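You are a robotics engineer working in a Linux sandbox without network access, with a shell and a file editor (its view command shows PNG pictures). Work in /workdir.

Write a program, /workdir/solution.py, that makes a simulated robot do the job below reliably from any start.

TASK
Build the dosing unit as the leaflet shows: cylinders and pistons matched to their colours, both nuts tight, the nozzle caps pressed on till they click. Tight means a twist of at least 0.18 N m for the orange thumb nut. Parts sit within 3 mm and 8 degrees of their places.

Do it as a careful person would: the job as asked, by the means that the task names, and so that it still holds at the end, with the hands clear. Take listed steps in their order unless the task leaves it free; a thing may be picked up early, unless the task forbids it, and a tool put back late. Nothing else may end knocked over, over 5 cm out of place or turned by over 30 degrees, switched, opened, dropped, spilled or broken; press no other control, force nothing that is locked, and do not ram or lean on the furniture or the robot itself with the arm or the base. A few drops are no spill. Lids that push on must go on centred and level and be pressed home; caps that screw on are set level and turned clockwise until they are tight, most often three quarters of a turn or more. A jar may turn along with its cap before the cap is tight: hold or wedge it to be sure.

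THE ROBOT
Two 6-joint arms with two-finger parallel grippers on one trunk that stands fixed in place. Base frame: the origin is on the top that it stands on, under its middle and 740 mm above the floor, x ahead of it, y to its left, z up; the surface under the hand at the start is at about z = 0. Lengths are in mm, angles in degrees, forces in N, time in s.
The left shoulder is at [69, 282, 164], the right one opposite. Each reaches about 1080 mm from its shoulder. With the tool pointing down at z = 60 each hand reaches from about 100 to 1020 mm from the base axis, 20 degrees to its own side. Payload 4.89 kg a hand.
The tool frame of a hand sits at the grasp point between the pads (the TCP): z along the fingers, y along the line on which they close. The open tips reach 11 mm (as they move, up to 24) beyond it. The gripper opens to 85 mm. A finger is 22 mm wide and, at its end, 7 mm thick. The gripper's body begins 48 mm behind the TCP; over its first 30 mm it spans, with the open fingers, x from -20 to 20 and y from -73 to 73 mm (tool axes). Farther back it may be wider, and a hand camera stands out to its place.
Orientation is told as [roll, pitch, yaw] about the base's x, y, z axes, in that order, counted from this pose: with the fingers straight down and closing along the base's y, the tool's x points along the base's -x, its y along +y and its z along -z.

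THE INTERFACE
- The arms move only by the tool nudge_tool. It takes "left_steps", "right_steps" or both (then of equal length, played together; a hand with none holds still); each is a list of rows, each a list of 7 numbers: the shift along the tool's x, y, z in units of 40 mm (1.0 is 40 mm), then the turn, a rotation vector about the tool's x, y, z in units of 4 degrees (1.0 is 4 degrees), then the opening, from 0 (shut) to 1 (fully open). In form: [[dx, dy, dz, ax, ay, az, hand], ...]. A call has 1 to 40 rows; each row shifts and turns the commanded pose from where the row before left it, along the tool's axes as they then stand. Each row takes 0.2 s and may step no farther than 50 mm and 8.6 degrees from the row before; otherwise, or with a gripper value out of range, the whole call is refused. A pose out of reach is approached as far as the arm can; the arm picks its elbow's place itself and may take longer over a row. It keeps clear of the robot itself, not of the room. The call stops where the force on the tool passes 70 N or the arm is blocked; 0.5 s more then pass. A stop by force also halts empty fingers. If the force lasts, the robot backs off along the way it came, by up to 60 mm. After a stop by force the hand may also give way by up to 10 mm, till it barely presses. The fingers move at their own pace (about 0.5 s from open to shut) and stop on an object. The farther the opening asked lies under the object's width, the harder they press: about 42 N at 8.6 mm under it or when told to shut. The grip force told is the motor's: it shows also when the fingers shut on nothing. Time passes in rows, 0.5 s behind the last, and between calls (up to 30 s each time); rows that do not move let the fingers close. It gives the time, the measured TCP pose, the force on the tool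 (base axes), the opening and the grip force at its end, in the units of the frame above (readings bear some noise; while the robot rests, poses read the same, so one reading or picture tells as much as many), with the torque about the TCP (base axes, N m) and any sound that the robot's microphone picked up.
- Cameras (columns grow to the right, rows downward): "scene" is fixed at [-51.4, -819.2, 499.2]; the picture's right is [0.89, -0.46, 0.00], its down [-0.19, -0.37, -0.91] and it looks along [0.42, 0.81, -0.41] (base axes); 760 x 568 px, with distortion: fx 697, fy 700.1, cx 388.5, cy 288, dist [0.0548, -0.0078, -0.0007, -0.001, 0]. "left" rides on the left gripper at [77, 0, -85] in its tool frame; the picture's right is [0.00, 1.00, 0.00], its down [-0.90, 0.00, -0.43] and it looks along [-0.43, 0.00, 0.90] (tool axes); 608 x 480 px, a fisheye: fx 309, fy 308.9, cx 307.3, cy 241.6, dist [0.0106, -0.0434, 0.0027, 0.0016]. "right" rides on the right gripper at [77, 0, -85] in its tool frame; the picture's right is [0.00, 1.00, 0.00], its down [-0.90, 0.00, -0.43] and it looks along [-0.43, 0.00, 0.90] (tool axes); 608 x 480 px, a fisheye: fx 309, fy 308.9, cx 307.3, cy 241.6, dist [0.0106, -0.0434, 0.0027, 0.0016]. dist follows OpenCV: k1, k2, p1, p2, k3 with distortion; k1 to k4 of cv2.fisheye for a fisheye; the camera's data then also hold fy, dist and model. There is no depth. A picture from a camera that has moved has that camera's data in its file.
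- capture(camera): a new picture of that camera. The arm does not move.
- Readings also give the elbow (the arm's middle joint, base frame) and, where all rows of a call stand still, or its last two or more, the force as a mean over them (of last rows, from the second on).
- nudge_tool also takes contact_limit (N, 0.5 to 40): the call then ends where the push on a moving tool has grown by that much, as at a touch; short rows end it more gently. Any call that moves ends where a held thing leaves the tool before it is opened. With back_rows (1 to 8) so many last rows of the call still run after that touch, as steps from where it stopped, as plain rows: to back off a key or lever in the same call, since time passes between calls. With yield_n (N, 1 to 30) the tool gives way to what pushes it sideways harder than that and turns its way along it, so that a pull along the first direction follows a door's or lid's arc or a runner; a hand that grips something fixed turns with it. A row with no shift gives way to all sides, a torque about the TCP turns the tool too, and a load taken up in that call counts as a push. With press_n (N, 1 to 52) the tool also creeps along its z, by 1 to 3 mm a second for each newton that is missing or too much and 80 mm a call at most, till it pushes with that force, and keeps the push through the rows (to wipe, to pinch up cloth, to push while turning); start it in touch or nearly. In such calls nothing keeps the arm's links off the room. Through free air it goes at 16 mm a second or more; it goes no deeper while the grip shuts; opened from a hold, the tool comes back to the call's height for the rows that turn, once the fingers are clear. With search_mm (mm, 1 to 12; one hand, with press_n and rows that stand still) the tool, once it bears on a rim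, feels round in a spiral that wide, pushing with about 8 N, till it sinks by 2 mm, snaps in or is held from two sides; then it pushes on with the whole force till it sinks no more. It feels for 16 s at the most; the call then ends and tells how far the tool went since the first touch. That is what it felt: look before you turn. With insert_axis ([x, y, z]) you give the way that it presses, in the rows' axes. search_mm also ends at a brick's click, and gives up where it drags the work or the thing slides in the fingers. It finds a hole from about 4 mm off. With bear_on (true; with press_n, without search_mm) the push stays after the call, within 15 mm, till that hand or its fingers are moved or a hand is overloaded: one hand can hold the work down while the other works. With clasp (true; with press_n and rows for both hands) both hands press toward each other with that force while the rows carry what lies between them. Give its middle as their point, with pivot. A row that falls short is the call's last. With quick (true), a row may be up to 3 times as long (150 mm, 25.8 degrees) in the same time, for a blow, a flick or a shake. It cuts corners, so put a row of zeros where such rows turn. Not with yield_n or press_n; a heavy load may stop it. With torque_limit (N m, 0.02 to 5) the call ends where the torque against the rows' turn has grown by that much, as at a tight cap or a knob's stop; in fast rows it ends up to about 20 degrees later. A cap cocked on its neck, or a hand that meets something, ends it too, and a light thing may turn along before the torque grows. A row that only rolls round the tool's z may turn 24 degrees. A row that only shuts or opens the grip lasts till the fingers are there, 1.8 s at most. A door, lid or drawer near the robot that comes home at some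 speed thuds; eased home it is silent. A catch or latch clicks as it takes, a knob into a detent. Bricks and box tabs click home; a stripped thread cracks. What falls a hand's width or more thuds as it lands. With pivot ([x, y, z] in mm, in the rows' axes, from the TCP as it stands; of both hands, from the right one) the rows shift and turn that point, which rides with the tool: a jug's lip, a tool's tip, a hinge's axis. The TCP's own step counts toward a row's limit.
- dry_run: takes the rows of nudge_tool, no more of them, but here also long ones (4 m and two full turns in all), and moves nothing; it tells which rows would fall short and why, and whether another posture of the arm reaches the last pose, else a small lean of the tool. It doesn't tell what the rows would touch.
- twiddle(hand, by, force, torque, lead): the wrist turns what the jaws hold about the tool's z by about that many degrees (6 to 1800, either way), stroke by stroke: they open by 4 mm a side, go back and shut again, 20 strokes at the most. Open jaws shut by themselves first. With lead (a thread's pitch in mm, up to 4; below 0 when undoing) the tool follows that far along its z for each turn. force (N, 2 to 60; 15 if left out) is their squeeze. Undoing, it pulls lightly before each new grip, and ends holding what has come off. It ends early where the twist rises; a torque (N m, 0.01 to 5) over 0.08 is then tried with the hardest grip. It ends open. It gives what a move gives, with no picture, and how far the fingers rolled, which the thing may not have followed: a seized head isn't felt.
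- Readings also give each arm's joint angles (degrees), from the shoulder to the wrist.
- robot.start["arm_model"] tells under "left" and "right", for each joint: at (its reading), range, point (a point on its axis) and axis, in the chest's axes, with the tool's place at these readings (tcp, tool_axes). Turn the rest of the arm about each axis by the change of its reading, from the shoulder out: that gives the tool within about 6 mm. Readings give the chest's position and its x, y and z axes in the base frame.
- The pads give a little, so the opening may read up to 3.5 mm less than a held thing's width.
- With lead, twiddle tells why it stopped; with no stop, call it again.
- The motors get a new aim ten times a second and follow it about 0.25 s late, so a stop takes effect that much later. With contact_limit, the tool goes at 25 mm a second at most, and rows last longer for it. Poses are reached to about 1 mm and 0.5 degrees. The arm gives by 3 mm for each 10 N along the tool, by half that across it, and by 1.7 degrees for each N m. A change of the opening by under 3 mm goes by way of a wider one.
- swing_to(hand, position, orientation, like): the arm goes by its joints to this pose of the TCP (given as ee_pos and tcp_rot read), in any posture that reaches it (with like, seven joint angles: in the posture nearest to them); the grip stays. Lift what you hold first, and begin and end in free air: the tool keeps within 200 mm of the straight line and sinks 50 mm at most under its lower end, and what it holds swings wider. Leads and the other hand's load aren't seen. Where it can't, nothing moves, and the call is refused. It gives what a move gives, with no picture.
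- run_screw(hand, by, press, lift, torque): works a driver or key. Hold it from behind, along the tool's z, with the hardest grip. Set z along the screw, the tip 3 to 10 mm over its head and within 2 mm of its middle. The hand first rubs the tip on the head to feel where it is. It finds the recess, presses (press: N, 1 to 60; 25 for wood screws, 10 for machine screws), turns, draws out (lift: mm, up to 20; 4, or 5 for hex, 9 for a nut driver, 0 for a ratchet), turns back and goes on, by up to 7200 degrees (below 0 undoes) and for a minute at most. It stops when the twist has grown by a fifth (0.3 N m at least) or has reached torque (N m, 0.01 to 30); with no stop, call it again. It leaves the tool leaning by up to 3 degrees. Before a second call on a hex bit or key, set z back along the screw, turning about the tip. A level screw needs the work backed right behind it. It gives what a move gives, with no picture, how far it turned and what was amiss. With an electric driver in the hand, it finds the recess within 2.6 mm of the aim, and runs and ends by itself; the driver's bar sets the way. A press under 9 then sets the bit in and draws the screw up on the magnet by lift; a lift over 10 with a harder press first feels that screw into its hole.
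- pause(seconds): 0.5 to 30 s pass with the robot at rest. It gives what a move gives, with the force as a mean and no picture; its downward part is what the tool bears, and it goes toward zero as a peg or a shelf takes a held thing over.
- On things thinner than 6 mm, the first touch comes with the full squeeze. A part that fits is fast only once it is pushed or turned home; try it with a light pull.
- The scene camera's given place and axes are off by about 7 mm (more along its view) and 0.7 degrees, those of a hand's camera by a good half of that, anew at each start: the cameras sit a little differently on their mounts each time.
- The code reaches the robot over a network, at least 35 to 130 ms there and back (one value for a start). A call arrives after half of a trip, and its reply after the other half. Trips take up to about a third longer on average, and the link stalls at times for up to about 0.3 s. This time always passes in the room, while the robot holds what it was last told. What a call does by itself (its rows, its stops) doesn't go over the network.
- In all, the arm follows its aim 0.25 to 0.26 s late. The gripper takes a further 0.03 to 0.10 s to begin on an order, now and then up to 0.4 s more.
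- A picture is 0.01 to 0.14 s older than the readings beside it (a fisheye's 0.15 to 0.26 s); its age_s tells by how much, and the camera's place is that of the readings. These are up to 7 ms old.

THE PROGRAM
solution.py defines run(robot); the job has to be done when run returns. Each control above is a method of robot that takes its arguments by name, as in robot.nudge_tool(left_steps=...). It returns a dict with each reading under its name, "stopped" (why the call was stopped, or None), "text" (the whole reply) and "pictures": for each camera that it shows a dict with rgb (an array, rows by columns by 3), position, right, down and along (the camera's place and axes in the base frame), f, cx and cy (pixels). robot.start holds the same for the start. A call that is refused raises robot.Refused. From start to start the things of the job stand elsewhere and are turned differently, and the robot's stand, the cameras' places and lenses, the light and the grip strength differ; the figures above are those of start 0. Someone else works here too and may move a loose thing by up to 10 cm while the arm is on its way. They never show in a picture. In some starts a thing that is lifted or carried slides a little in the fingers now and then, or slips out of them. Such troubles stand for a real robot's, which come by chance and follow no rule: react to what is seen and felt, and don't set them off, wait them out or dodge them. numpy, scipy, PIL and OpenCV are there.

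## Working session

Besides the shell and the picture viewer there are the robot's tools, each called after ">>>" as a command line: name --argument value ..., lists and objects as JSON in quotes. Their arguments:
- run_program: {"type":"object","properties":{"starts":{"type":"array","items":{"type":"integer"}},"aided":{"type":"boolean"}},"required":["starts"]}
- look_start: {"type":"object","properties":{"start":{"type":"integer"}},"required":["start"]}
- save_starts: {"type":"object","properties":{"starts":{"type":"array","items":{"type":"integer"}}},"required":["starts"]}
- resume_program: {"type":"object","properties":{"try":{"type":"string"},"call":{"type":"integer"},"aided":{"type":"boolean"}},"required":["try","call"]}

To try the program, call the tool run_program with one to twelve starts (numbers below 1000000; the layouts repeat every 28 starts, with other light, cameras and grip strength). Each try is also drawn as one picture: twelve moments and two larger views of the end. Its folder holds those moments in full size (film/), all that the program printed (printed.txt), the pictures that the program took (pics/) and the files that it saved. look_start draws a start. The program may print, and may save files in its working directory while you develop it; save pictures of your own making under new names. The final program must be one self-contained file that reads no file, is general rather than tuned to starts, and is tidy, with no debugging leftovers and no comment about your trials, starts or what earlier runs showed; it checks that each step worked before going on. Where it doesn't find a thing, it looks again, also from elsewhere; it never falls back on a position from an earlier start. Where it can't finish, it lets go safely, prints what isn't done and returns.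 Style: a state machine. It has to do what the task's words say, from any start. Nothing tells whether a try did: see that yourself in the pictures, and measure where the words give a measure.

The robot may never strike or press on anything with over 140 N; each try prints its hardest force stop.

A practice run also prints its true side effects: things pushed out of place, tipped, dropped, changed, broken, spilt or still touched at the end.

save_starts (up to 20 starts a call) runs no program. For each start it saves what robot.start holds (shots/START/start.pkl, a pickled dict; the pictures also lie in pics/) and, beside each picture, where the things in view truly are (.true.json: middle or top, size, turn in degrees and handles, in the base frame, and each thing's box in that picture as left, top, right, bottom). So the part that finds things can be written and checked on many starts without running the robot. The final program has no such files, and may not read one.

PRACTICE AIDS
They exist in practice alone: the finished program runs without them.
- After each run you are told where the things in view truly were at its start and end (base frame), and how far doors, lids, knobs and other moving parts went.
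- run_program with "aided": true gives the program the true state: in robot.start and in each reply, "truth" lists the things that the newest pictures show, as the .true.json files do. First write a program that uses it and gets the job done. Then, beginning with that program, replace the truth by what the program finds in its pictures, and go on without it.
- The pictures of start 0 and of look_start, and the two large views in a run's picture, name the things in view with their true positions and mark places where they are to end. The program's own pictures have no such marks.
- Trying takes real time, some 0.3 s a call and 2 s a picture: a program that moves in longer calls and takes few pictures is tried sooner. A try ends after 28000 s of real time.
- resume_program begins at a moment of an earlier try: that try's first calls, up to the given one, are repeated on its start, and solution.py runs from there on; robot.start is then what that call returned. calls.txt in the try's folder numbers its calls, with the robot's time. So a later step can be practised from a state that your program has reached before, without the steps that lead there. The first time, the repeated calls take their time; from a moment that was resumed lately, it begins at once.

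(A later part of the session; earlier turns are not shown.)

```bash
cd /workdir && cat src/m4_finding.py src/m5_world.py
```

```text
# ---------------------------------------------------------------- finding parts in pictures

BULK = OTHER  # grey that belongs to something too broad to be a nozzle
FAINT_MATCH, GOOD_MATCH, CLEAR_MATCH, SURE_MATCH = 0.35, 0.5, 0.74, 0.88
USUAL_SHARE = 0.7  # of a part's outline that shows as edges
VERBOSE = False  # DEV


def agreement(colour):
    """How well each label seen (columns) bears out each label expected (rows)."""
    table = np.full((12, 10), -0.8)
    table[PAINT, [GREY, DARK, BULK, MAT]] = -0.3, 0.0, -0.3, -1
    table[GREY, [GREY, DARK, BULK, MAT]] = 1, 0.4, 0, -0.8
    table[DARK, [GREY, DARK, BULK]] = 0.5, 1, 0.5
    table[OUTSIDE] = 0.3
    table[OUTSIDE, MAT] = 1
    if colour == GREY:
        table[OUTSIDE, GREY] = -0.3
    else:
        table[[PAINT, GREY, DARK, OUTSIDE], colour] = 1, 0, 0, -1
    table[:, HIDDEN] = 0
    return table


def mark_slim(view, known):
    """Gives a view labels for finding grey parts: known solids are hidden, and broad grey areas are bulk."""
    shape = view.labels.shape
    pixels = np.dstack(np.mgrid[0.5:shape[0]:2, 0.5:shape[1]:2][::-1])
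    taken = np.isfinite(known.cast(view.origin, view.rays(pixels).reshape(-1, 3))).reshape(pixels.shape[:2])
    taken = cv2.dilate(cv2.resize(taken.astype(np.uint8), shape[::-1]), np.ones((3, 3))) > 0
    mat = (view.labels == MAT).astype(np.float32)
    weights = cv2.blur(mat, (41, 41))[..., None] + 1e-3
    contrast = np.log((view.image + 2) / (cv2.blur(view.image * mat[..., None], (41, 41)) / weights + 2))
    steel = (mat > 0) & (contrast[..., 0] - contrast[..., 2] + 0.3 * contrast[..., 1].clip(0) > 0.11)
    labels = np.where(steel, GREY, view.labels)
    grey = np.isin(labels, (GREY, DARK)) & ~taken
    pixels_per_mm = cv2.resize(view.focal[0] / norm(view.at_height(pixels[::4, ::4], 12) - view.origin), shape[::-1])
    view.girth = cv2.distanceTransform(grey.astype(np.uint8), cv2.DIST_L2, 5) / pixels_per_mm
    bulk = cv2.distanceTransform((view.girth < 13).astype(np.uint8), cv2.DIST_L2, 5) / pixels_per_mm < 14
    view.slim = np.where(taken, HIDDEN, np.where(grey & bulk, BULK, labels))


def match(shape, colour, view, keys, axes):
    """How well a view shows a shape with its key point and axis at each of some guesses, up to 1."""
    toward = unit(view.origin - keys)
    rise = (toward * axes).sum(1)
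    which = np.rint(np.degrees(np.arccos(np.clip(rise, -1, 1))) / 10).astype(int)
    front = unit(toward - rise[:, None] * axes + 1e-6)
    points, expected, discs = (column[which] for column in shape.portraits)
    points = keys[:, None] + points @ np.stack([front, np.cross(axes, front), axes], 1)
    seen = view.labels_at(points, view.slim if colour == GREY else None)
    marks, shown = agreement(colour)[expected, seen], seen != HIDDEN

    def mean(chosen):
        return (marks * chosen).sum(1) / np.maximum((shown & chosen).sum(1), 0.6 * chosen.sum(1) + 0.01)

    weakest = inside = mean(discs >= 0)
    for disc in shape.telling:
        weakest = np.where((discs == disc).sum(1) > 5, np.minimum(weakest, mean(discs == disc)), weakest)
    return 0.3 * inside + 0.35 * weakest + 0.35 * mean(discs < 0)


def witnesses(views, point, screens, most=5):
    """The nearest views that show a point."""
    found = []
    for view in sorted(views, key=lambda view: norm(view.origin - point)):
        if (len(found) < most and unit(view.origin - point)[2] > 0.4
                and (view.labels_at(circle(point, Z, 10, 6)[0]) != HIDDEN).all()
                and not screens.hide(point, view.origin)):
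            found.append(view)
    return found


def joint_match(shape, colour, views, keys, axes):
    marks = np.sort([match(shape, colour, view, keys, axes) for view in views], axis=0)
    return marks[max(0, len(views) - 3):].mean(0)


def seeds(view, colour):
    """Pixels where a part of this colour may be."""
    if colour == GREY:
        mask = (view.slim != BULK) & (view.girth > 3) & (view.girth == ndimage.maximum_filter(view.girth, 11))
        least = 1
    else:
        mask, least = view.labels == colour, 15
    _, _, stats, middles = cv2.connectedComponentsWithStats((mask & ~view.fingers).astype(np.uint8))
    return middles[1:][stats[1:, cv2.CC_STAT_AREA] >= least]


def slanted(turn, rise):
    turn, rise = np.radians(np.broadcast_arrays(turn, rise))
    return np.stack([np.cos(turn) * np.cos(rise), np.sin(turn) * np.cos(rise), np.sin(rise)], -1)


def attitudes(shape):
    """The ways that a shape may rest, as turn and rise of its axis: lying, on either end, leaning."""
    ways = [lattice(np.arange(0, 360, 7.5 if shape is NOZZLE else 15), [shape.lying])]
    if shape is not NOZZLE:
        ways.append([[0, 90], [0, -90]])
    if shape.length > 30:
        ways.append(lattice(np.arange(0, 360, 30.0), [-65, -40, -20, 25, 45, 65]))
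    return np.concatenate(ways)


def is_steady(shape, rise):
    return np.isin(rise, (90, -90, shape.lying))


def guess_at(shape, colour, view, pixel, views, world):
    """The best guess at a part near a pixel: its match, key point, turn and rise."""
    ways = np.repeat(attitudes(shape), 3, axis=0)
    axes = slanted(*ways.T)
    heights = shape.rest_height(axes) + world.floor_at(view.at_height(pixel, PLATE_TOP + shape.radius))
    keys = view.at_height(pixel, heights[:, None])
    keys += unit((keys - view.origin) * [1, 1, 0]) * np.resize([0, 0.35, 0.8], len(keys))[:, None] * shape.radius
    bias = np.where(ways[:, 1] == 90, 0.08, np.where(is_steady(shape, ways[:, 1]), 0, -0.1))
    marks = match(shape, colour, view, keys, axes) + bias
    leaders = []
    for index in np.argsort(-marks):
        key, (turn, rise) = keys[index], ways[index]
        if marks[index] < 0.15 or len(leaders) == 4:
            break
        if all(axes[index] @ axes[other] < 0.85 or ways[other, 1] != rise == shape.lying for other in leaders) and world.has_room(key):
            if is_steady(shape, rise) or world.props.clearance(carry_spheres(resting_frame(shape, key, turn, rise), shape.spheres)) < 5:
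                leaders.append(index)
    random, best = np.random.default_rng(0), (-1, None, 0, 0)
    for index in leaders:
        key, (turn, rise) = keys[index], ways[index]
        shown = witnesses(views, key + shape.radius * Z, world.screens)
        if not shown or joint_match(shape, colour, shown, key[None], axes[index, None])[0] < 0.05:
            continue
        floor = key[2] - shape.rest_height(axes[index])
        for spread in (3, 2.5, 1.8, 1.2, 0.7):
            noise = spread * random.normal(size=(60, 4))
            noise[0] = 0
            turns, rises = turn + 3 * noise[:, 2], rise + 3 * noise[:, 3] * ~is_steady(shape, rise)
            trials = np.c_[key[:2] + noise[:, :2], floor + shape.rest_height(slanted(turns, rises))]
            trial_marks = joint_match(shape, colour, shown, trials, slanted(turns, rises)) + bias[index]
            pick = trial_marks.argmax()
            key, turn, rise = trials[pick], turns[pick], rises[pick]
            if spread < 2 and trial_marks[pick] < max(best[0], GOOD_MATCH) - 0.15:
                break
        if trial_marks[pick] > best[0]:
            best = trial_marks[pick], key, turn, rise
    return best


def resting_frame(shape, key, turn, rise):
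    axis = slanted(turn, rise)
    return axial_frame(key - axis * shape.key_height, axis)


def search(shape, colour, views, world):
    """All places where the views show such a part, best first, as (match, frame); the edges count toward the match."""
    guesses, found = [], []
    if colour == GREY:
        known = Solids(world.fixtures + [solid for part in world.parts for solid in part.solids])
        for view in views:
            mark_slim(view, known)
    for view in views:
        for pixel in seeds(view, colour):
            ray = view.rays(pixel)
            beside = [mark for mark, key, _, _ in guesses if norm(np.cross(key - view.origin, ray)) < shape.radius + 2]
            if ray[2] > -0.45 or len(beside) > 3 or max(beside, default=0) > SURE_MATCH:
                continue
            if world.has_room(view.at_height(pixel, shape.radius)) or shape.length > 30:
                guess = guess_at(shape, colour, view, pixel, views, world)
                if guess[0] > GOOD_MATCH:
                    guesses.append(guess)
    for mark, *place in sorted(guesses, key=lambda guess: -guess[0])[:16]:
        lead = Part(shape, colour, resting_frame(shape, *place))
        if all(norm(lead.frame[:3, 3] - frame[:3, 3]) > 6 for _, frame in found):
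            share = refine(lead, witnesses(views, lead.key + shape.radius * Z, world.screens))
            found.append((mark + share - USUAL_SHARE, lead.frame))
            log('      lead', lead, round(mark, 2), round(share, 2), lead.key, lead.axis) if VERBOSE else None  # DEV
    return sorted(found, key=lambda lead: -lead[0])


def search_slab(slab, floor, views, wall):
    """The match and frame of the likeliest place of a slab: a dark block with the mat along its sides."""
    xs, ys = np.arange(-40, wall - 40, 3.0), np.arange(-600, 600, 3.0)
    cells = lattice(xs, ys, [floor + slab.length - 2])
    dark, mat, count = np.zeros((3, len(cells)), np.float32)
    for view in views:
        sombre = np.isin(view.labels, (GREY, DARK)) & (view.image.max(2) < 115)
        seen = view.labels_at(cells, np.where(sombre, DARK, np.where(view.labels == DARK, GREY, view.labels)))
        good = (seen != HIDDEN) & (norm(cells[:, :2] - view.origin[:2]) < 0.9 * view.origin[2])
        dark += good & (seen == DARK)
        mat += good & (seen == MAT)
        count += good
    dark, mat = ((votes / np.maximum(count, 1)).reshape(len(xs), len(ys)) for votes in (dark, mat))
    grid, best = 3.0 * np.mgrid[-43:44, -43:44].transpose(1, 2, 0), (-1, None)
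    for yaw in np.arange(-90, 90, 2.5):
        side, along = (np.abs(grid @ rotation(Z * yaw)[:2, :2]) - (slab.radius, slab.half_length)).transpose(2, 0, 1)
        inside = (side < -1) & (along < 0)
        beside = (side > 4) & (side < 10) & (along < 0)
        ends = (side < 0) & (along > 3) & (along < 12)
        marks = (cv2.filter2D(dark, -1, 0.65 * inside / inside.sum() - 0.2 * ends / ends.sum())
                 + cv2.filter2D(mat, -1, 0.35 * beside / beside.sum() - 0.5 * inside / inside.sum()))
        if marks.max() > best[0]:
            best = marks.max(), level_frame(*cells[marks.argmax(), :2], floor, yaw)
    return best


def search_bar(views, world):
    """Places where the bar may lie, on its rest or on the mat, best first, as (match, frame)."""
    found = []
    for floor in (BAR_REST, 0):
        mark, frame = search_slab(BAR, floor, views, world.wall)
        lead = Part(BAR, DARK, frame)
        share = refine(lead, witnesses(views, lead.key + BAR.length * Z, world.screens))
        log('      bar lead', floor, round(mark, 2), round(share, 2), lead.key)  # DEV
        found.append((mark + share - USUAL_SHARE, lead.frame))
    return sorted(found, key=lambda lead: -lead[0])


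def refine(part, views, reaches=(4, 2, 1.5)):
    """Fits a part's frame to the edges in some views; gives the share of its outline that was found."""
    shape, key = part.shape, part.key
    turn, rise = bearing(part.axis), round(90 - angle_between(part.axis, Z), 1)
    if isinstance(shape, Slab):
        old, doubt = part.frame, [5, 5, 2, 3, 1, 0.3]

        def locate(numbers):
            return old @ pose(numbers[:3], rotation(numbers[[4, 5, 3]]))
    else:
        floor = key[2] - shape.rest_height(part.axis)
        doubt = [5, 5, 10, 0.001 if is_steady(shape, rise) else 8]

        def locate(numbers):
            way = turn + numbers[2], rise + numbers[3] * ~is_steady(shape, rise)
            return resting_frame(shape, np.r_[key[:2] + numbers[:2], floor + shape.rest_height(slanted(*way))], *way)

    numbers, share = fit_edges(views, shape.outline, locate, np.zeros(len(doubt)), doubt, reaches)
    part.frame = locate(numbers)
    return share


def recheck(part, view, world):
    """Corrects a loose part's frame by a close view; tells whether the part is there."""
    shape = part.shape
    if shape is BAR:
        return refine(part, [view], (8, 4, 2, 1.5)) > 0.4
    if part.colour == GREY:
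        mark_slim(view, Solids(world.fixtures + [solid for other in world.parts if other is not part for solid in other.solids]))
    share = refine(part, [view], (6, 3, 1.5))
    mark = match(shape, part.colour, view, part.key[None], part.axis[None])[0]
    log('recheck', part, round(mark, 2), round(share, 2), part.key, part.axis)  # DEV
    if mark < CLEAR_MATCH:
        other_mark, *place = guess_at(shape, part.colour, view, view.project(part.key), [view], world)
        if other_mark > mark + 0.15:
            mark, part.frame = other_mark, resting_frame(shape, *place)
            share = refine(part, [view])
            log('   other', round(mark, 2), round(share, 2), part.key, part.axis)  # DEV
    return mark > GOOD_MATCH


def sight_in_seat(part, views, world):
    """How high above its seat the views show a part; None if it is not there."""
    shape, others = part.shape, Solids(world.solids(part))

    def in_sight(view, points):
        shown = others.cast(view.origin, unit(points - view.origin)) > norm(points - view.origin) - 1
        return shown & (view.labels_at(points) != HIDDEN)

    def outline(view, frame):
        points, tangents = shape.outline(view, frame)
        shown = in_sight(view, carry(frame, points))
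        return points[shown], tangents[shown]

    def sharpness(frame):
        marks = [np.zeros(5)]
        for view in views:
            points, tangents = outline(view, frame)
            if len(points):
                edges, _, weights = snap_to_edges(view, carry(frame, points), tangents @ frame[:3, :3].T, 3)
                marks.append(np.sqrt(weights) * np.exp(-(norm(edges - view.project(carry(frame, points))) / 2) ** 2))
        return np.concatenate(marks).mean()

    heights = np.arange(0, SEATS[shape].mouth - SEATS[shape].home + 1)
    height = max(heights, key=lambda height: sharpness(shifted(part.seat, Z * height)))
    shift, share = fit_edges(views, outline, lambda by: shifted(part.seat, by), Z * height, [0.7, 0.7, 1.5], (3, 1.5))
    band = circle(carry(part.seat, shift + Z * shape.key_height), Z, 0.9 * shape.radius)[0]
    painted = part.colour in (GREY, DARK) or any(np.mean(view.labels_at(band) == part.colour) > 0.2 for view in views)
    log('   seat', part, 'shift', shift, 'share', round(share, 2), painted)  # DEV
    return shift[2] if painted and share > (0.58 if part.colour in (GREY, DARK) else 0.5) else None


# ---------------------------------------------------------------- what stands on the table

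ORIGIN = np.eye(4)
TRUNK = [pillar(ORIGIN, 0, 0, 0, 52, 50), box(ORIGIN, (-36, -36, 40), (36, 36, 86)),
         box(ORIGIN, (-125, -28, 76), (71, 28, 102)), pillar(pose((-5, 0, 90), rotation(-Y * 14)), 0, 0, 0, 900, 24),
         *(pillar(ORIGIN, ARM_FOOT[0], y, 0, top, radius) for y in (ARM_FOOT[1], -ARM_FOOT[1])
           for top, radius in ((25, 77), (235, 63)))]
LEAFLET_WIDTH, LEAFLET_HEIGHT, LEAFLET_LEAN = 420.0, 265.0, 28.0


def base_solids(frame):
    return [box(frame, (-88, -115, 0), (32, 115, PLATE_TOP)), box(frame, (-41, -138, 0), (-15, 138, 7)),
            box(frame, (-78, -96, PLATE_TOP), (-58, 96, RAIL_TOP)),
            *(pillar(frame, 0, y, 0, top, radius) for y in (-POST_Y, POST_Y)
              for top, radius in ((POST_TOP, 7), (STUD_TOP, 3.2)))]


def rest_solids(bar):
    """The rest on which the bar lies at first."""
    return [box(bar, (-6, -80, -12), (6, 80, -6)), *(box(bar, (-23, y - 7, -12), (23, y + 7, 0)) for y in (-75, 75))]


class MatMap:
    """Where the views see the mat past a point: nothing can stand there."""

    STEP = 3.0

    def __init__(self, views):
        self.views = views
        self.xs, self.ys = np.arange(90, 850, self.STEP), np.arange(-760, 620, self.STEP)
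        self.cells = lattice(self.xs, self.ys, [0.0]).reshape(len(self.xs), len(self.ys), 3)
        self.free, self.seen = self.look(self.cells)

    def look(self, points):
        free, seen = np.zeros((2, *points.shape[:-1]), int)
        for view in self.views:
            labels = view.labels_at(points)
            good = (labels != HIDDEN) & (unit(view.origin - points)[..., 2] > 0.5)
            free += good & (labels == MAT)
            seen += good
        return free > seen // 5, seen > 0

    def wall(self):
        """The x at which the table ends."""
        ends = np.where(ndimage.binary_opening(self.free, iterations=2), self.cells[..., 0], 0).max(0)
        return np.percentile(ends[np.abs(self.ys) < 450], 80)

    def leaflet(self, base):
        """The frame at the middle of the leaflet's foot, somewhere behind the base; None if there is none."""
        inside = lattice([5, 15, 40], np.linspace(-205, 205, 22), [0])
        outside = np.r_[lattice([-12, -4], np.linspace(-205, 205, 22), [0]), lattice([5, 20, 40], [-226, -216, 216, 226], [0])]
        best = 0.55, None
        places = carry(base, lattice(np.arange(45, 200, 3.0), np.arange(-150, 151, 6.0), [0]))
        for yaw in np.arange(-15, 15.1, 1.0):
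            axes = base[:3, :3] @ rotation(Z * yaw)
            shares = []
            for points in (outside, inside):
                index = (places[:, None] + points @ axes.T - self.cells[0, 0]) / self.STEP + 0.5
                shares.append(self.free[index[..., 0].astype(int).clip(0, len(self.xs) - 1),
                                        index[..., 1].astype(int).clip(0, len(self.ys) - 1)].mean(1))
            marks = shares[0] - shares[1]
            if marks.max() > best[0]:
                best = marks.max(), pose(places[marks.argmax()], axes)
        return best[1]

    def strangers(self, known):
        """Boxes round whatever else covers the mat, about as high as it is."""
        covered = self.seen & ~self.free
        covered[covered] = known.distances(self.cells[covered] + 4 * Z).min(0) > 9
        patches, count = ndimage.label(ndimage.binary_opening(covered, np.ones((3, 3))))
        solids = []
        for number in range(1, count + 1):
            cells = self.cells[patches == number]
            middle, size, yaw = cv2.minAreaRect(cells[:, :2].astype(np.float32))
            heights = np.arange(20, 290, 5.0)
            sample = cells[::1 + len(cells) // 150]
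            filled = 1 - self.look(sample + heights[:, None, None] * Z)[0].mean(1)
            top = heights[np.argmax(np.r_[filled[:-1] < 0.7, True])]
            half = np.array(size) / 2 + self.STEP
            solids.append(box(level_frame(*middle, 0, yaw), (*-half, 0), (*half, top)))
        return solids


class World:
    """All that is known of the table: the base, the parts, and things to keep clear of."""

    def __init__(self, base, views):
        self.base, self.parts, self.strangers = base, [], []
        self.mat = MatMap(views)
        self.wall = self.mat.wall()
        self.fixtures = TRUNK + base_solids(base) + [box(ORIGIN, (self.wall, -2000, 0), (2000, 2000, 2000))]
        self.leaflet = self.mat.leaflet(base)
        if self.leaflet is not None:
            half, slope = LEAFLET_WIDTH / 2 + 5, LEAFLET_HEIGHT / np.cos(np.radians(LEAFLET_LEAN))
            self.fixtures += [box(self.leaflet @ pose(-X, rotation(Y * LEAFLET_LEAN)), (0, -half, 0), (90, half, slope + 8)),
                              box(self.leaflet, (15, -half, 0), (260, half, 12))]
        mark, frame = search_slab(RACK, 0, views, self.wall)
        if mark > GOOD_MATCH:
            rack = Part(RACK, DARK, frame)
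            refine(rack, witnesses(views, carry(frame, Z * RACK.length), Solids(self.fixtures)))
            self.fixtures += rack.solids
        self.screens, self.props = Solids(self.fixtures), Solids(self.fixtures[len(TRUNK):])

    def add_strangers(self):
        known = Solids(self.fixtures + [solid for part in self.parts for solid in self.shadow(part)])
        self.strangers = self.mat.strangers(known)

    @staticmethod
    def shadow(part):
        """A part's solids, with the mat that it may hide."""
        if part.frame is None:
            return []
        if part.shape is BAR:
            return [box(part.frame, (-20, -BAR.half_length, -15), (20, BAR.half_length, 8))]
        return [pillar(ORIGIN, x, y, 0, z, radius) for x, y, z, radius in carry_spheres(part.frame, part.shape.spheres)]

    def floor_at(self, point):
        """The height of what a part at this place would rest on."""
        x, y, _ = carry(inverse(self.base), point)
        return PLATE_TOP if -86 < x < 30 and abs(y) < 113 else 0.0

    def has_room(self, point):
        """Whether a loose part may lie with its key point here."""
        return (point[0] > -90 and abs(point[1]) < 560 and self.screens.distances(point[None]).min() > 3)

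    def solids(self, without=None):
        others = [solid for part in self.parts for solid in (part.bumps if part is without else part.solids)]
        return self.fixtures + self.strangers + others

    def put(self, part, frame):
        """Notes where a part has been found; it may have passed for a stranger till now."""
        part.frame = frame
        self.strangers = [solid for solid in self.strangers
                          if solid[1][2] > 50 or Solids([solid]).clearance(carry_spheres(frame, part.shape.spheres)) > 0]

    def free_spots(self, part):
        """A few places on the mat where there is room to put a part down and take it up again."""
        spots = self.mat.cells[::5, ::5][self.mat.free[::5, ::5]]
        spots = spots[(spots[:, 0] > 180) & (spots[:, 0] < 540) & (np.abs(spots[:, 1]) < 340)]
        room = Solids(self.solids(part)).distances(spots + 5 * Z).min(0)
        merits, chosen = np.minimum(room, 110) - 0.1 * np.abs(spots[:, 1]), []
        while len(chosen) < 3 and room[merits.argmax()] > 45 and merits.max() > 0:
            chosen.append(spots[merits.argmax(), :2])
            merits[norm(spots[:, :2] - chosen[-1]) < 150] = 0
        return chosen
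```

```bash
cd /workdir && cat src/m6_arm.py src/m7_planning.py
```

```text
# ---------------------------------------------------------------- moving an arm

ROW_SHIFT, ROW_TURN, ROWS_PER_CALL, FULL_GAP = 44.0, 8.0, 40, 85.0


class Setback(Exception):
    """A step did not go as it should."""


def between(start, end, share):
    turn = rotation_vector(start[:3, :3].T @ end[:3, :3])
    return pose(start[:3, 3] + share * (end[:3, 3] - start[:3, 3]), start[:3, :3] @ rotation(share * turn))


def apart(first, second):
    """The shift and the turn between two poses."""
    step = inverse(first) @ second
    return norm(step[:3, 3]), norm(rotation_vector(step[:3, :3]))


def paced(way):
    """Poses along way(share), one to a row, that start and end gently."""
    shares = np.linspace(0, 1, 25)
    fine = [way(share) for share in shares]
    rows = np.cumsum([0] + [max(np.divide(apart(*pair), (ROW_SHIFT, ROW_TURN))) + 1e-6 for pair in zip(fine, fine[1:])])
    ramp = np.arange(1, 2 + int(rows[-1] + 4))
    pace = np.minimum(np.minimum(ramp, ramp[::-1]), 4)
    return [way(share) for share in np.interp(np.cumsum(pace) / pace.sum() * rows[-1], rows, shares)]


class Arm:
    """One arm with its gripper and its camera."""

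    def __init__(self, robot, side, readings):
        self.robot, self.side, self.readings = robot, side, readings
        self.eye = Eye()
        self.opening = 1.0
        self.aim = self.tool  # where the last move was to end

    @property
    def tool(self):
        turn = Rotation.from_euler('xyz', self.readings[self.side + '_tcp_rot'], degrees=True)
        return pose(self.readings[self.side + '_ee_pos'], turn.as_matrix() @ TOOL_DOWN)

    @property
    def gap(self):
        return self.readings[self.side + '_finger_gap']

    @property
    def heard(self):
        return str(self.readings.get('heard', ''))

    def call(self, control, **arguments):
        """Uses one of the robot's controls; tells why it was stopped, or None."""
        try:
            reply = getattr(self.robot, control)(**arguments)
        except self.robot.Refused as refusal:
            raise Setback(f'the {self.side} arm refused a move: {refusal}') from refusal
        self.readings.update(reply)
        self.aim = self.tool
        return reply['stopped']

    def play(self, poses, **options):
        """Leads the tool through some poses; tells why it was stopped, or None.

        The joints stick and slip, so each move takes out only half of the error that the last one left.
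        """
        steps = [inverse(before) @ after for before, after in zip([between(self.aim, self.tool, 0.5)] + poses, poses)]
        rows = [np.r_[step[:3, 3] / 40, rotation_vector(step[:3, :3]) / 4, self.opening].tolist() for step in steps]
        for first in range(0, len(rows), ROWS_PER_CALL):
            stopped = self.call('nudge_tool', **{self.side + '_steps': rows[first:first + ROWS_PER_CALL]}, **options)
            if stopped:
                return stopped
        if apart(self.tool, poses[-1])[0] < 4:
            self.aim = poses[-1]
        return None

    def glide(self, poses):
        """Plays poses that lie in free air."""
        stopped = self.play(poses + poses[-1:])
        if stopped or apart(self.tool, poses[-1])[0] > 12:
            raise Setback(f'the {self.side} arm did not get through: {stopped or "it fell short"}')

    def line_to(self, goal):
        start = self.aim
        self.glide(paced(lambda share: between(start, goal, share)))

    def sweep(self, stations):
        """Goes by the joints from one set of joint angles to the next."""
        poses = []
        for start, end in zip(stations, stations[1:]):
            if np.abs(end - start).max() > 0.1:
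                poses += paced(lambda share: tool_pose(self.side, start + share * (end - start)))
        if poses:
            self.glide(poses)

    def rise(self, height):
        self.line_to(shifted(self.aim, Z * height))

    def swing(self, goal):
        """Goes by the joints straight to a tool pose, high over the table."""
        stations = [solve_joints(self.side, tool, slack=4) for tool in (self.tool, goal)]
        if any(joints is None for joints in stations):
            raise Setback(f'a pose is out of the {self.side} arm\'s reach')
        self.sweep(stations)

    def settle(self, goal, tolerance, point=np.zeros(3)):
        """Takes out what is left of the error in the tool's pose, judged at a point that rides with it."""
        for _ in range(3):
            if norm(carry(self.tool, point) - carry(goal, point)) < tolerance and apart(self.tool, goal)[1] < tolerance:
                break
            self.glide([goal])

    def feel_down(self, depths, push):
        """Lowers the tool to these depths, one to a row; tells whether something stopped it."""
        return self.play([shifted(self.aim, -Z * depth) for depth in depths], contact_limit=push) is not None

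    def open_to(self, gap):
        self.opening = float(np.clip(gap / FULL_GAP, 0, 1))
        self.play([between(self.aim, self.tool, 0.5)])

    def look(self):
        picture = self.robot.capture(camera=self.side)['pictures'][self.side]
        return View(self.eye, picture, self.tool, self.gap)

    def look_from(self, goal):
        self.swing(goal)
        return self.look()


# ---------------------------------------------------------------- keeping clear

LEAST_CLEARANCE, AMPLE = 1.2, 20.0
HOVER = 50.0  # how far above a grip the hand waits and looks


def sphere_gap(first, second):
    return (norm(first[:, None, :3] - second[None, :, :3]) - first[:, 3, None] - second[:, 3]).min()


def arm_solids(side, joints):
    spheres = np.r_[link_spheres(side, joints), carry_spheres(tool_pose(side, joints), np.r_[HAND_BODY, [[0, 0, -25, 60]]])]
    return [pillar(ORIGIN, x, y, z - radius, z + radius, radius) for x, y, z, radius in spheres]


class Room:
    """All that one arm has to keep clear of."""

    def __init__(self, side, solids):
        self.side, self.solids = side, Solids(solids)

    def clearance(self, tool, gap, load=None):
        """How freely the arm stands with its tool here; load is what it holds, as spheres in the tool's frame."""
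        joints = solve_joints(self.side, tool)
        if joints is None:
            return -np.inf
        fingers, body = carry_spheres(tool, finger_spheres(round(gap))), carry_spheres(tool, HAND_BODY)
        links = link_spheres(self.side, joints)
        heights = [(spheres[:, 2] - spheres[:, 3]).min() for spheres in (fingers, body, links)]
        least = min(AMPLE, 8 * (heights[0] - 0.7), heights[1] - 10, heights[2] - 15)
        for spheres, reserve in ((fingers, 0), (body, 3), (links[6:], 8)):
            if least > 0:
                least = min(least, self.solids.clearance(spheres, AMPLE + reserve) - reserve)
        if least > 0:
            least = min(least, sphere_gap(np.r_[body, fingers[::12]], links[:19]) - 10, sphere_gap(links[22:], links[:10]))
        if load is not None:
            load = carry_spheres(tool, load)
            least = min(least, self.solids.clearance(load), (load[:, 2] - load[:, 3]).min())
        return least

    def shaft(self, tool, gap):
        """The least clearance on the way down to a tool pose."""
        least = AMPLE
        for height in (0, 12, 28, HOVER + 10):
            if least > 0:
                least = min(least, self.clearance(shifted(tool, Z * height), gap))
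        return least

    def route(self, start, goal, gap, load=None):
        """Joint angles by way of which the arm gets freely from one tool pose to another; None if there are none."""
        first, last = (solve_joints(self.side, tool, slack=4) for tool in (start, goal))
        if first is None or last is None:
            return None
        ends = [(tool[:3, 3], max(-30, self.clearance(tool, gap, load))) for tool in (start, goal)]

        def is_free(one, other):
            count = 2 + int(np.abs(other - one) @ [0.8, 0.8, 0.6, 0.35, 0.3, 0.15])
            for share in sorted(np.arange(1, count + 1) / count, key=lambda share: (share * 7.3) % 1):
                tool = tool_pose(self.side, one + share * (other - one))
                needed = min(AMPLE - 5, *(room - 1 + 0.1 * norm(tool[:3, 3] - place) for place, room in ends))
                if self.clearance(tool, gap, load) < needed:
                    return False
            return True

        def detours():
            yield []
            for height in (110, 150, 200, 260, 330, 400):
                raised = [solve_joints(self.side, shifted(tool, Z * max(0, height - tool[2, 3]))) for tool in (start, goal)]
                if all(joints is not None for joints in raised):
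                    yield raised
            random = np.random.default_rng(0)
            for _ in range(150):
                raised = [solve_joints(self.side, shifted(tool, Z * random.uniform(0, 200) + random.normal(0, 25, 3)))
                          for tool in (start, goal)]
                middle = first + random.uniform(0.2, 0.8) * (last - first) + random.normal([0, -10, -10, 0, 0, 0], 20)
                if all(joints is not None for joints in raised):
                    yield [raised[0], middle.clip(JOINT_LOW + 1, JOINT_HIGH - 1), raised[1]]

        for detour in detours():
            stations = [first, *detour, last]
            if all(is_free(*pair) for pair in zip(stations, stations[1:])):
                return stations
        return None


# ---------------------------------------------------------------- choosing a grip

# A hold: the tool's axes and the gripped point in the part's frame, how far the pads reach past that
# point, and how far it lies beside their middle. With a depth under 0 they end short of the point.
Hold = collections.namedtuple('Hold', 'axes point width depth aside cost')
Seat = collections.namedtuple('Seat', 'mouth home drop push')
Target = collections.namedtuple('Target', 'frame mouth drop push')
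Plan = collections.namedtuple('Plan', 'cost part side park hold turn pick_gap target place_gap lift')

PAD = lattice(np.linspace(-11, 11, 45), [0], np.linspace(-36, 0, 73))
SLANTS = [0] + [sign * slant for slant in (15, 25, 35, 45, 55, 65, 75, 90, 105, 115, 135, 155) for sign in (1, -1)] + [180]


def slant_axes(slant):
    """The axes of a tool that grips across a part's z and comes at this angle to it."""
    return rotation(-Y * slant) @ np.diag([1.0, -1, -1])


def side_holds(height, width, depth, slants=SLANTS, cost=0):
    return [Hold(slant_axes(slant), Z * height, width, depth, 0, cost) for slant in slants]


HOLDS = {CYLINDER: side_holds(47, 29.8, 10), PISTON: side_holds(56, 21.8, 8), NUT: side_holds(11.5, 28, 7.5),
         CAP: side_holds(8, 16, 5.8), NOZZLE: side_holds(42, 16, 6.3),
         BAR: [Hold(rotation(Z * 90) @ slant_axes(slant), np.array([0, y, 4]), 26, 7, 0, abs(y) / 8)
               for y in (0, 27, -27, 48, -48) for slant in (0, 20, -20)]}

# Holds that get a nozzle out of a corner: by its needle, or lengthwise by the two faces of its body.
RESCUE_HOLDS = side_holds(21, 4, 5.5, (75, -75, 90, -90, 105, -105), 4) + [
    Hold(np.transpose([-Y * sign, Z * sign, -X]), Z * 42, 16, -4.6, aside, 10) for sign in (1, -1) for aside in (0, 5, -5)]

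# The height of a part's lower end where it meets its place and when it is home, how far above
# that it may be let go, and the hardest push (N) on its way in.
SEATS = {CYLINDER: Seat(PLATE_TOP, 12, 4, 15), PISTON: Seat(68, 22, 12, 12), BAR: Seat(STUD_TOP, POST_TOP, 0, 18),
         NUT: Seat(STUD_TOP, 95, 0, 8), NOZZLE: Seat(RAIL_TOP, 32, 15, 14), CAP: Seat(91, 82.3, 0, 18)}


def turns(shape, rolls=(0,)):
    """The turns of a part's frame that leave the part as it is; the bar may also be rolled a little."""
    if shape is not BAR:
        return [pose(axes=rotation(Z * spin)) for spin in range(0, 360, 15)]
    return [pose(Z * shape.key_height, rotation(Z * spin) @ rotation(Y * roll)) @ pose(-Z * shape.key_height)
            for spin in (0, 180) for roll in rolls]


def grip_pose(frame, hold):
    """The tool's pose for a hold on the part in this frame."""
    axes, point = frame[:3, :3] @ hold.axes, carry(frame, hold.point)
    on_pad = np.array([hold.aside, 0, -hold.depth])
    if hold.depth > 0:
        heights = PAD @ axes[2]
        misses = np.abs(heights - heights.min() - max(1, min(hold.depth, point[2] - 1.8)))
        on_pad = PAD[misses < misses.min() + 0.6].mean(0)
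    return pose(point - axes @ (on_pad + Z * finger_reach(hold.width)), axes)


def lean(axes):
    """A cost for a tool that does not point down; inf if it can't work so."""
    if axes[2, 2] > -0.3 or abs(axes[2, 1]) > 0.3:
        return np.inf
    return (angle_between(axes[:, 2], -Z) / 20) ** 2 + 40 * abs(axes[2, 1])


def strain(side, tool):
    """A cost for joints near their ends; inf if out of reach."""
    joints = solve_joints(side, tool)
    if joints is None:
        return np.inf
    ends = np.minimum(joints - JOINT_LOW, JOINT_HIGH - joints)
    return abs(joints[5]) / 200 + np.maximum(0, 20 - ends).sum() / 10


def freest(room, options, width, margins, limit):
    """Of some options (cost, tool, ...), the one where open fingers work best, as (cost, gap, tool, ...)."""
    best = None
    options = [(cost + strain(room.side, tool) + (margins[0] - margin) ** 2 / 2, width + 2 * margin, tool, *rest)
               for cost, tool, *rest in options if cost < limit for margin in margins]
    for cost, gap, tool, *rest in sorted(options, key=lambda option: option[0]):
        if cost + 0.3 > limit:
            break
        clearance = room.shaft(tool, gap)
        cost += max(0, 8 - clearance) ** 2 / 4
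        if clearance > LEAST_CLEARANCE and cost < limit:
            limit, best = cost, (cost, gap, tool, *rest)
    return best


def plan_move(part, source, targets, holds, rooms, limit):
    """The best way to take a part from a frame to one of some targets; None if none costs less than limit.

    rooms holds (cost, park, room) for each arm and each place where the other arm may wait.
    """
    sources = [(turn, source @ turn) for turn in turns(part.shape, (0, 8, -8))]
    targets = [target._replace(frame=target.frame @ turn) for target in targets for turn in turns(part.shape)]
    options = []
    for hold in holds:
        picks = [(lean(frame[:3, :3] @ hold.axes), turn, frame) for turn, frame in sources]
        places = [(lean(target.frame[:3, :3] @ hold.axes), target) for target in targets]
        least = [min(option[0] for option in group) for group in (picks, places)]
        options += [(cost + hold.cost + 15 * part.failed.count((room.side, id(hold))), least, park, room, hold, picks, places)
                    for cost, park, room in rooms]
    best = None
    for cost, least, park, room, hold, picks, places in sorted(options, key=lambda option: option[0] + sum(option[1])):
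        if cost + sum(least) + 1 > limit:
            break
        picks = [(leaning, grip_pose(frame, hold), turn) for leaning, turn, frame in picks if leaning < limit]
        pick = freest(room, picks, hold.width, (7, 4, 2.5), limit - cost - least[1])
        if pick is None:
            continue
        pick_cost, pick_gap, tool, turn = pick
        held = inverse(source @ turn) @ tool
        places = [(leaning + lift / 3, shifted(target.frame @ held, Z * lift), target, lift)
                  for leaning, target in places for lift in np.arange(0, target.drop + 1, 3.0)]
        place = freest(room, places, hold.width, (4, 2.5), limit - cost - pick_cost)
        if place is not None:
            place_cost, place_gap, _, target, lift = place
            limit = cost + pick_cost + place_cost
            best = Plan(limit, part, room.side, park, hold, turn, pick_gap, target, place_gap, lift)
    return best


def staging_targets(part, spot):
    """Ways to put a part down at a spot, from which it is a step nearer to standing upright."""
    shape = part.shape
    if shape is BAR:
        frames = [level_frame(*spot, 0, yaw) for yaw in (0, 45, 90, 135)]
    else:
        stands = part.axis[2] > (0.9 if shape in (NOZZLE, PISTON) else -0.5) and shape is not NOZZLE
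        ways = [(0, 90)] if stands else [(turn, shape.lying) for turn in range(0, 360, 90)]
        frames = [resting_frame(shape, np.r_[spot, shape.rest_height(slanted(*way))], *way) for way in ways]
    return [Target(frame, frame[2, 3], 3 * (abs(frame[2, 2]) < 0.5), 4) for frame in frames]


SIDES = {'left': 'right', 'right': 'left'}  # each with the other
PARKS = [np.array([-36.0, -22, 100, 78, 90, -6]), np.array([-85.0, -15, 93, 78, 90, -6])]
EASY, HARD = 12.0, 35.0  # costs of a plan


def parts_of_unit(base, slots):
    """All parts with their seats, in the leaflet's order."""
    places = ([(shape, colour, 0, slot * PITCH) for shape in (CYLINDER, PISTON) for colour, slot in slots.items()]
              + [(BAR, DARK, 0, 0)] + [(NUT, ORANGE, 0, y) for y in (POST_Y, -POST_Y)]
              + [(shape, colour, RAIL_X, slot * PITCH) for shape, colour in ((NOZZLE, GREY), (CAP, PURPLE)) for slot in (0, 1, -1)])
    return [Part(shape, colour, seat=base @ pose((x, y, SEATS[shape].home))) for shape, colour, x, y in places]


def room_for(world, side, other_joints, without=None):
    return Room(side, world.solids(without) + arm_solids(SIDES[side], other_joints))


def make_plan(world, parts):
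    """Of some parts, the one that is best brought to its seat next, and how; else one to put down elsewhere first."""
    def rooms(part):
        return [(6 * number + norm(part.key - carry(MIRROR[side], ARM_FOOT)) / 200, park, room_for(world, side, park, part))
                for side in SIDES for number, park in enumerate(PARKS)]

    def direct(part, source, limit):
        seat, holds = SEATS[part.shape], HOLDS[part.shape]
        return plan_move(part, source, [Target(part.seat, seat.mouth, seat.drop, seat.push)],
                         holds[:1] if part.shape is NUT else holds, rooms(part), limit)

    best = None
    for part in parts:
        if best is None or best.cost > EASY:
            best = direct(part, part.frame, best.cost - 2 if best else 2 * HARD) or best
    for part in parts:
        if best is None or best.cost > HARD:
            targets = [target for spot in world.free_spots(part) for target in staging_targets(part, spot)]
            targets = [target for target in targets if direct(part, target.frame, HARD - 10)] or targets * (best is None)
            staging = plan_move(part, part.frame, targets, HOLDS[part.shape] + RESCUE_HOLDS * (part.shape is NOZZLE),
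                                rooms(part), best.cost - 20 if best else 3 * HARD) if targets else None
            if staging:
                return staging
    return best
```

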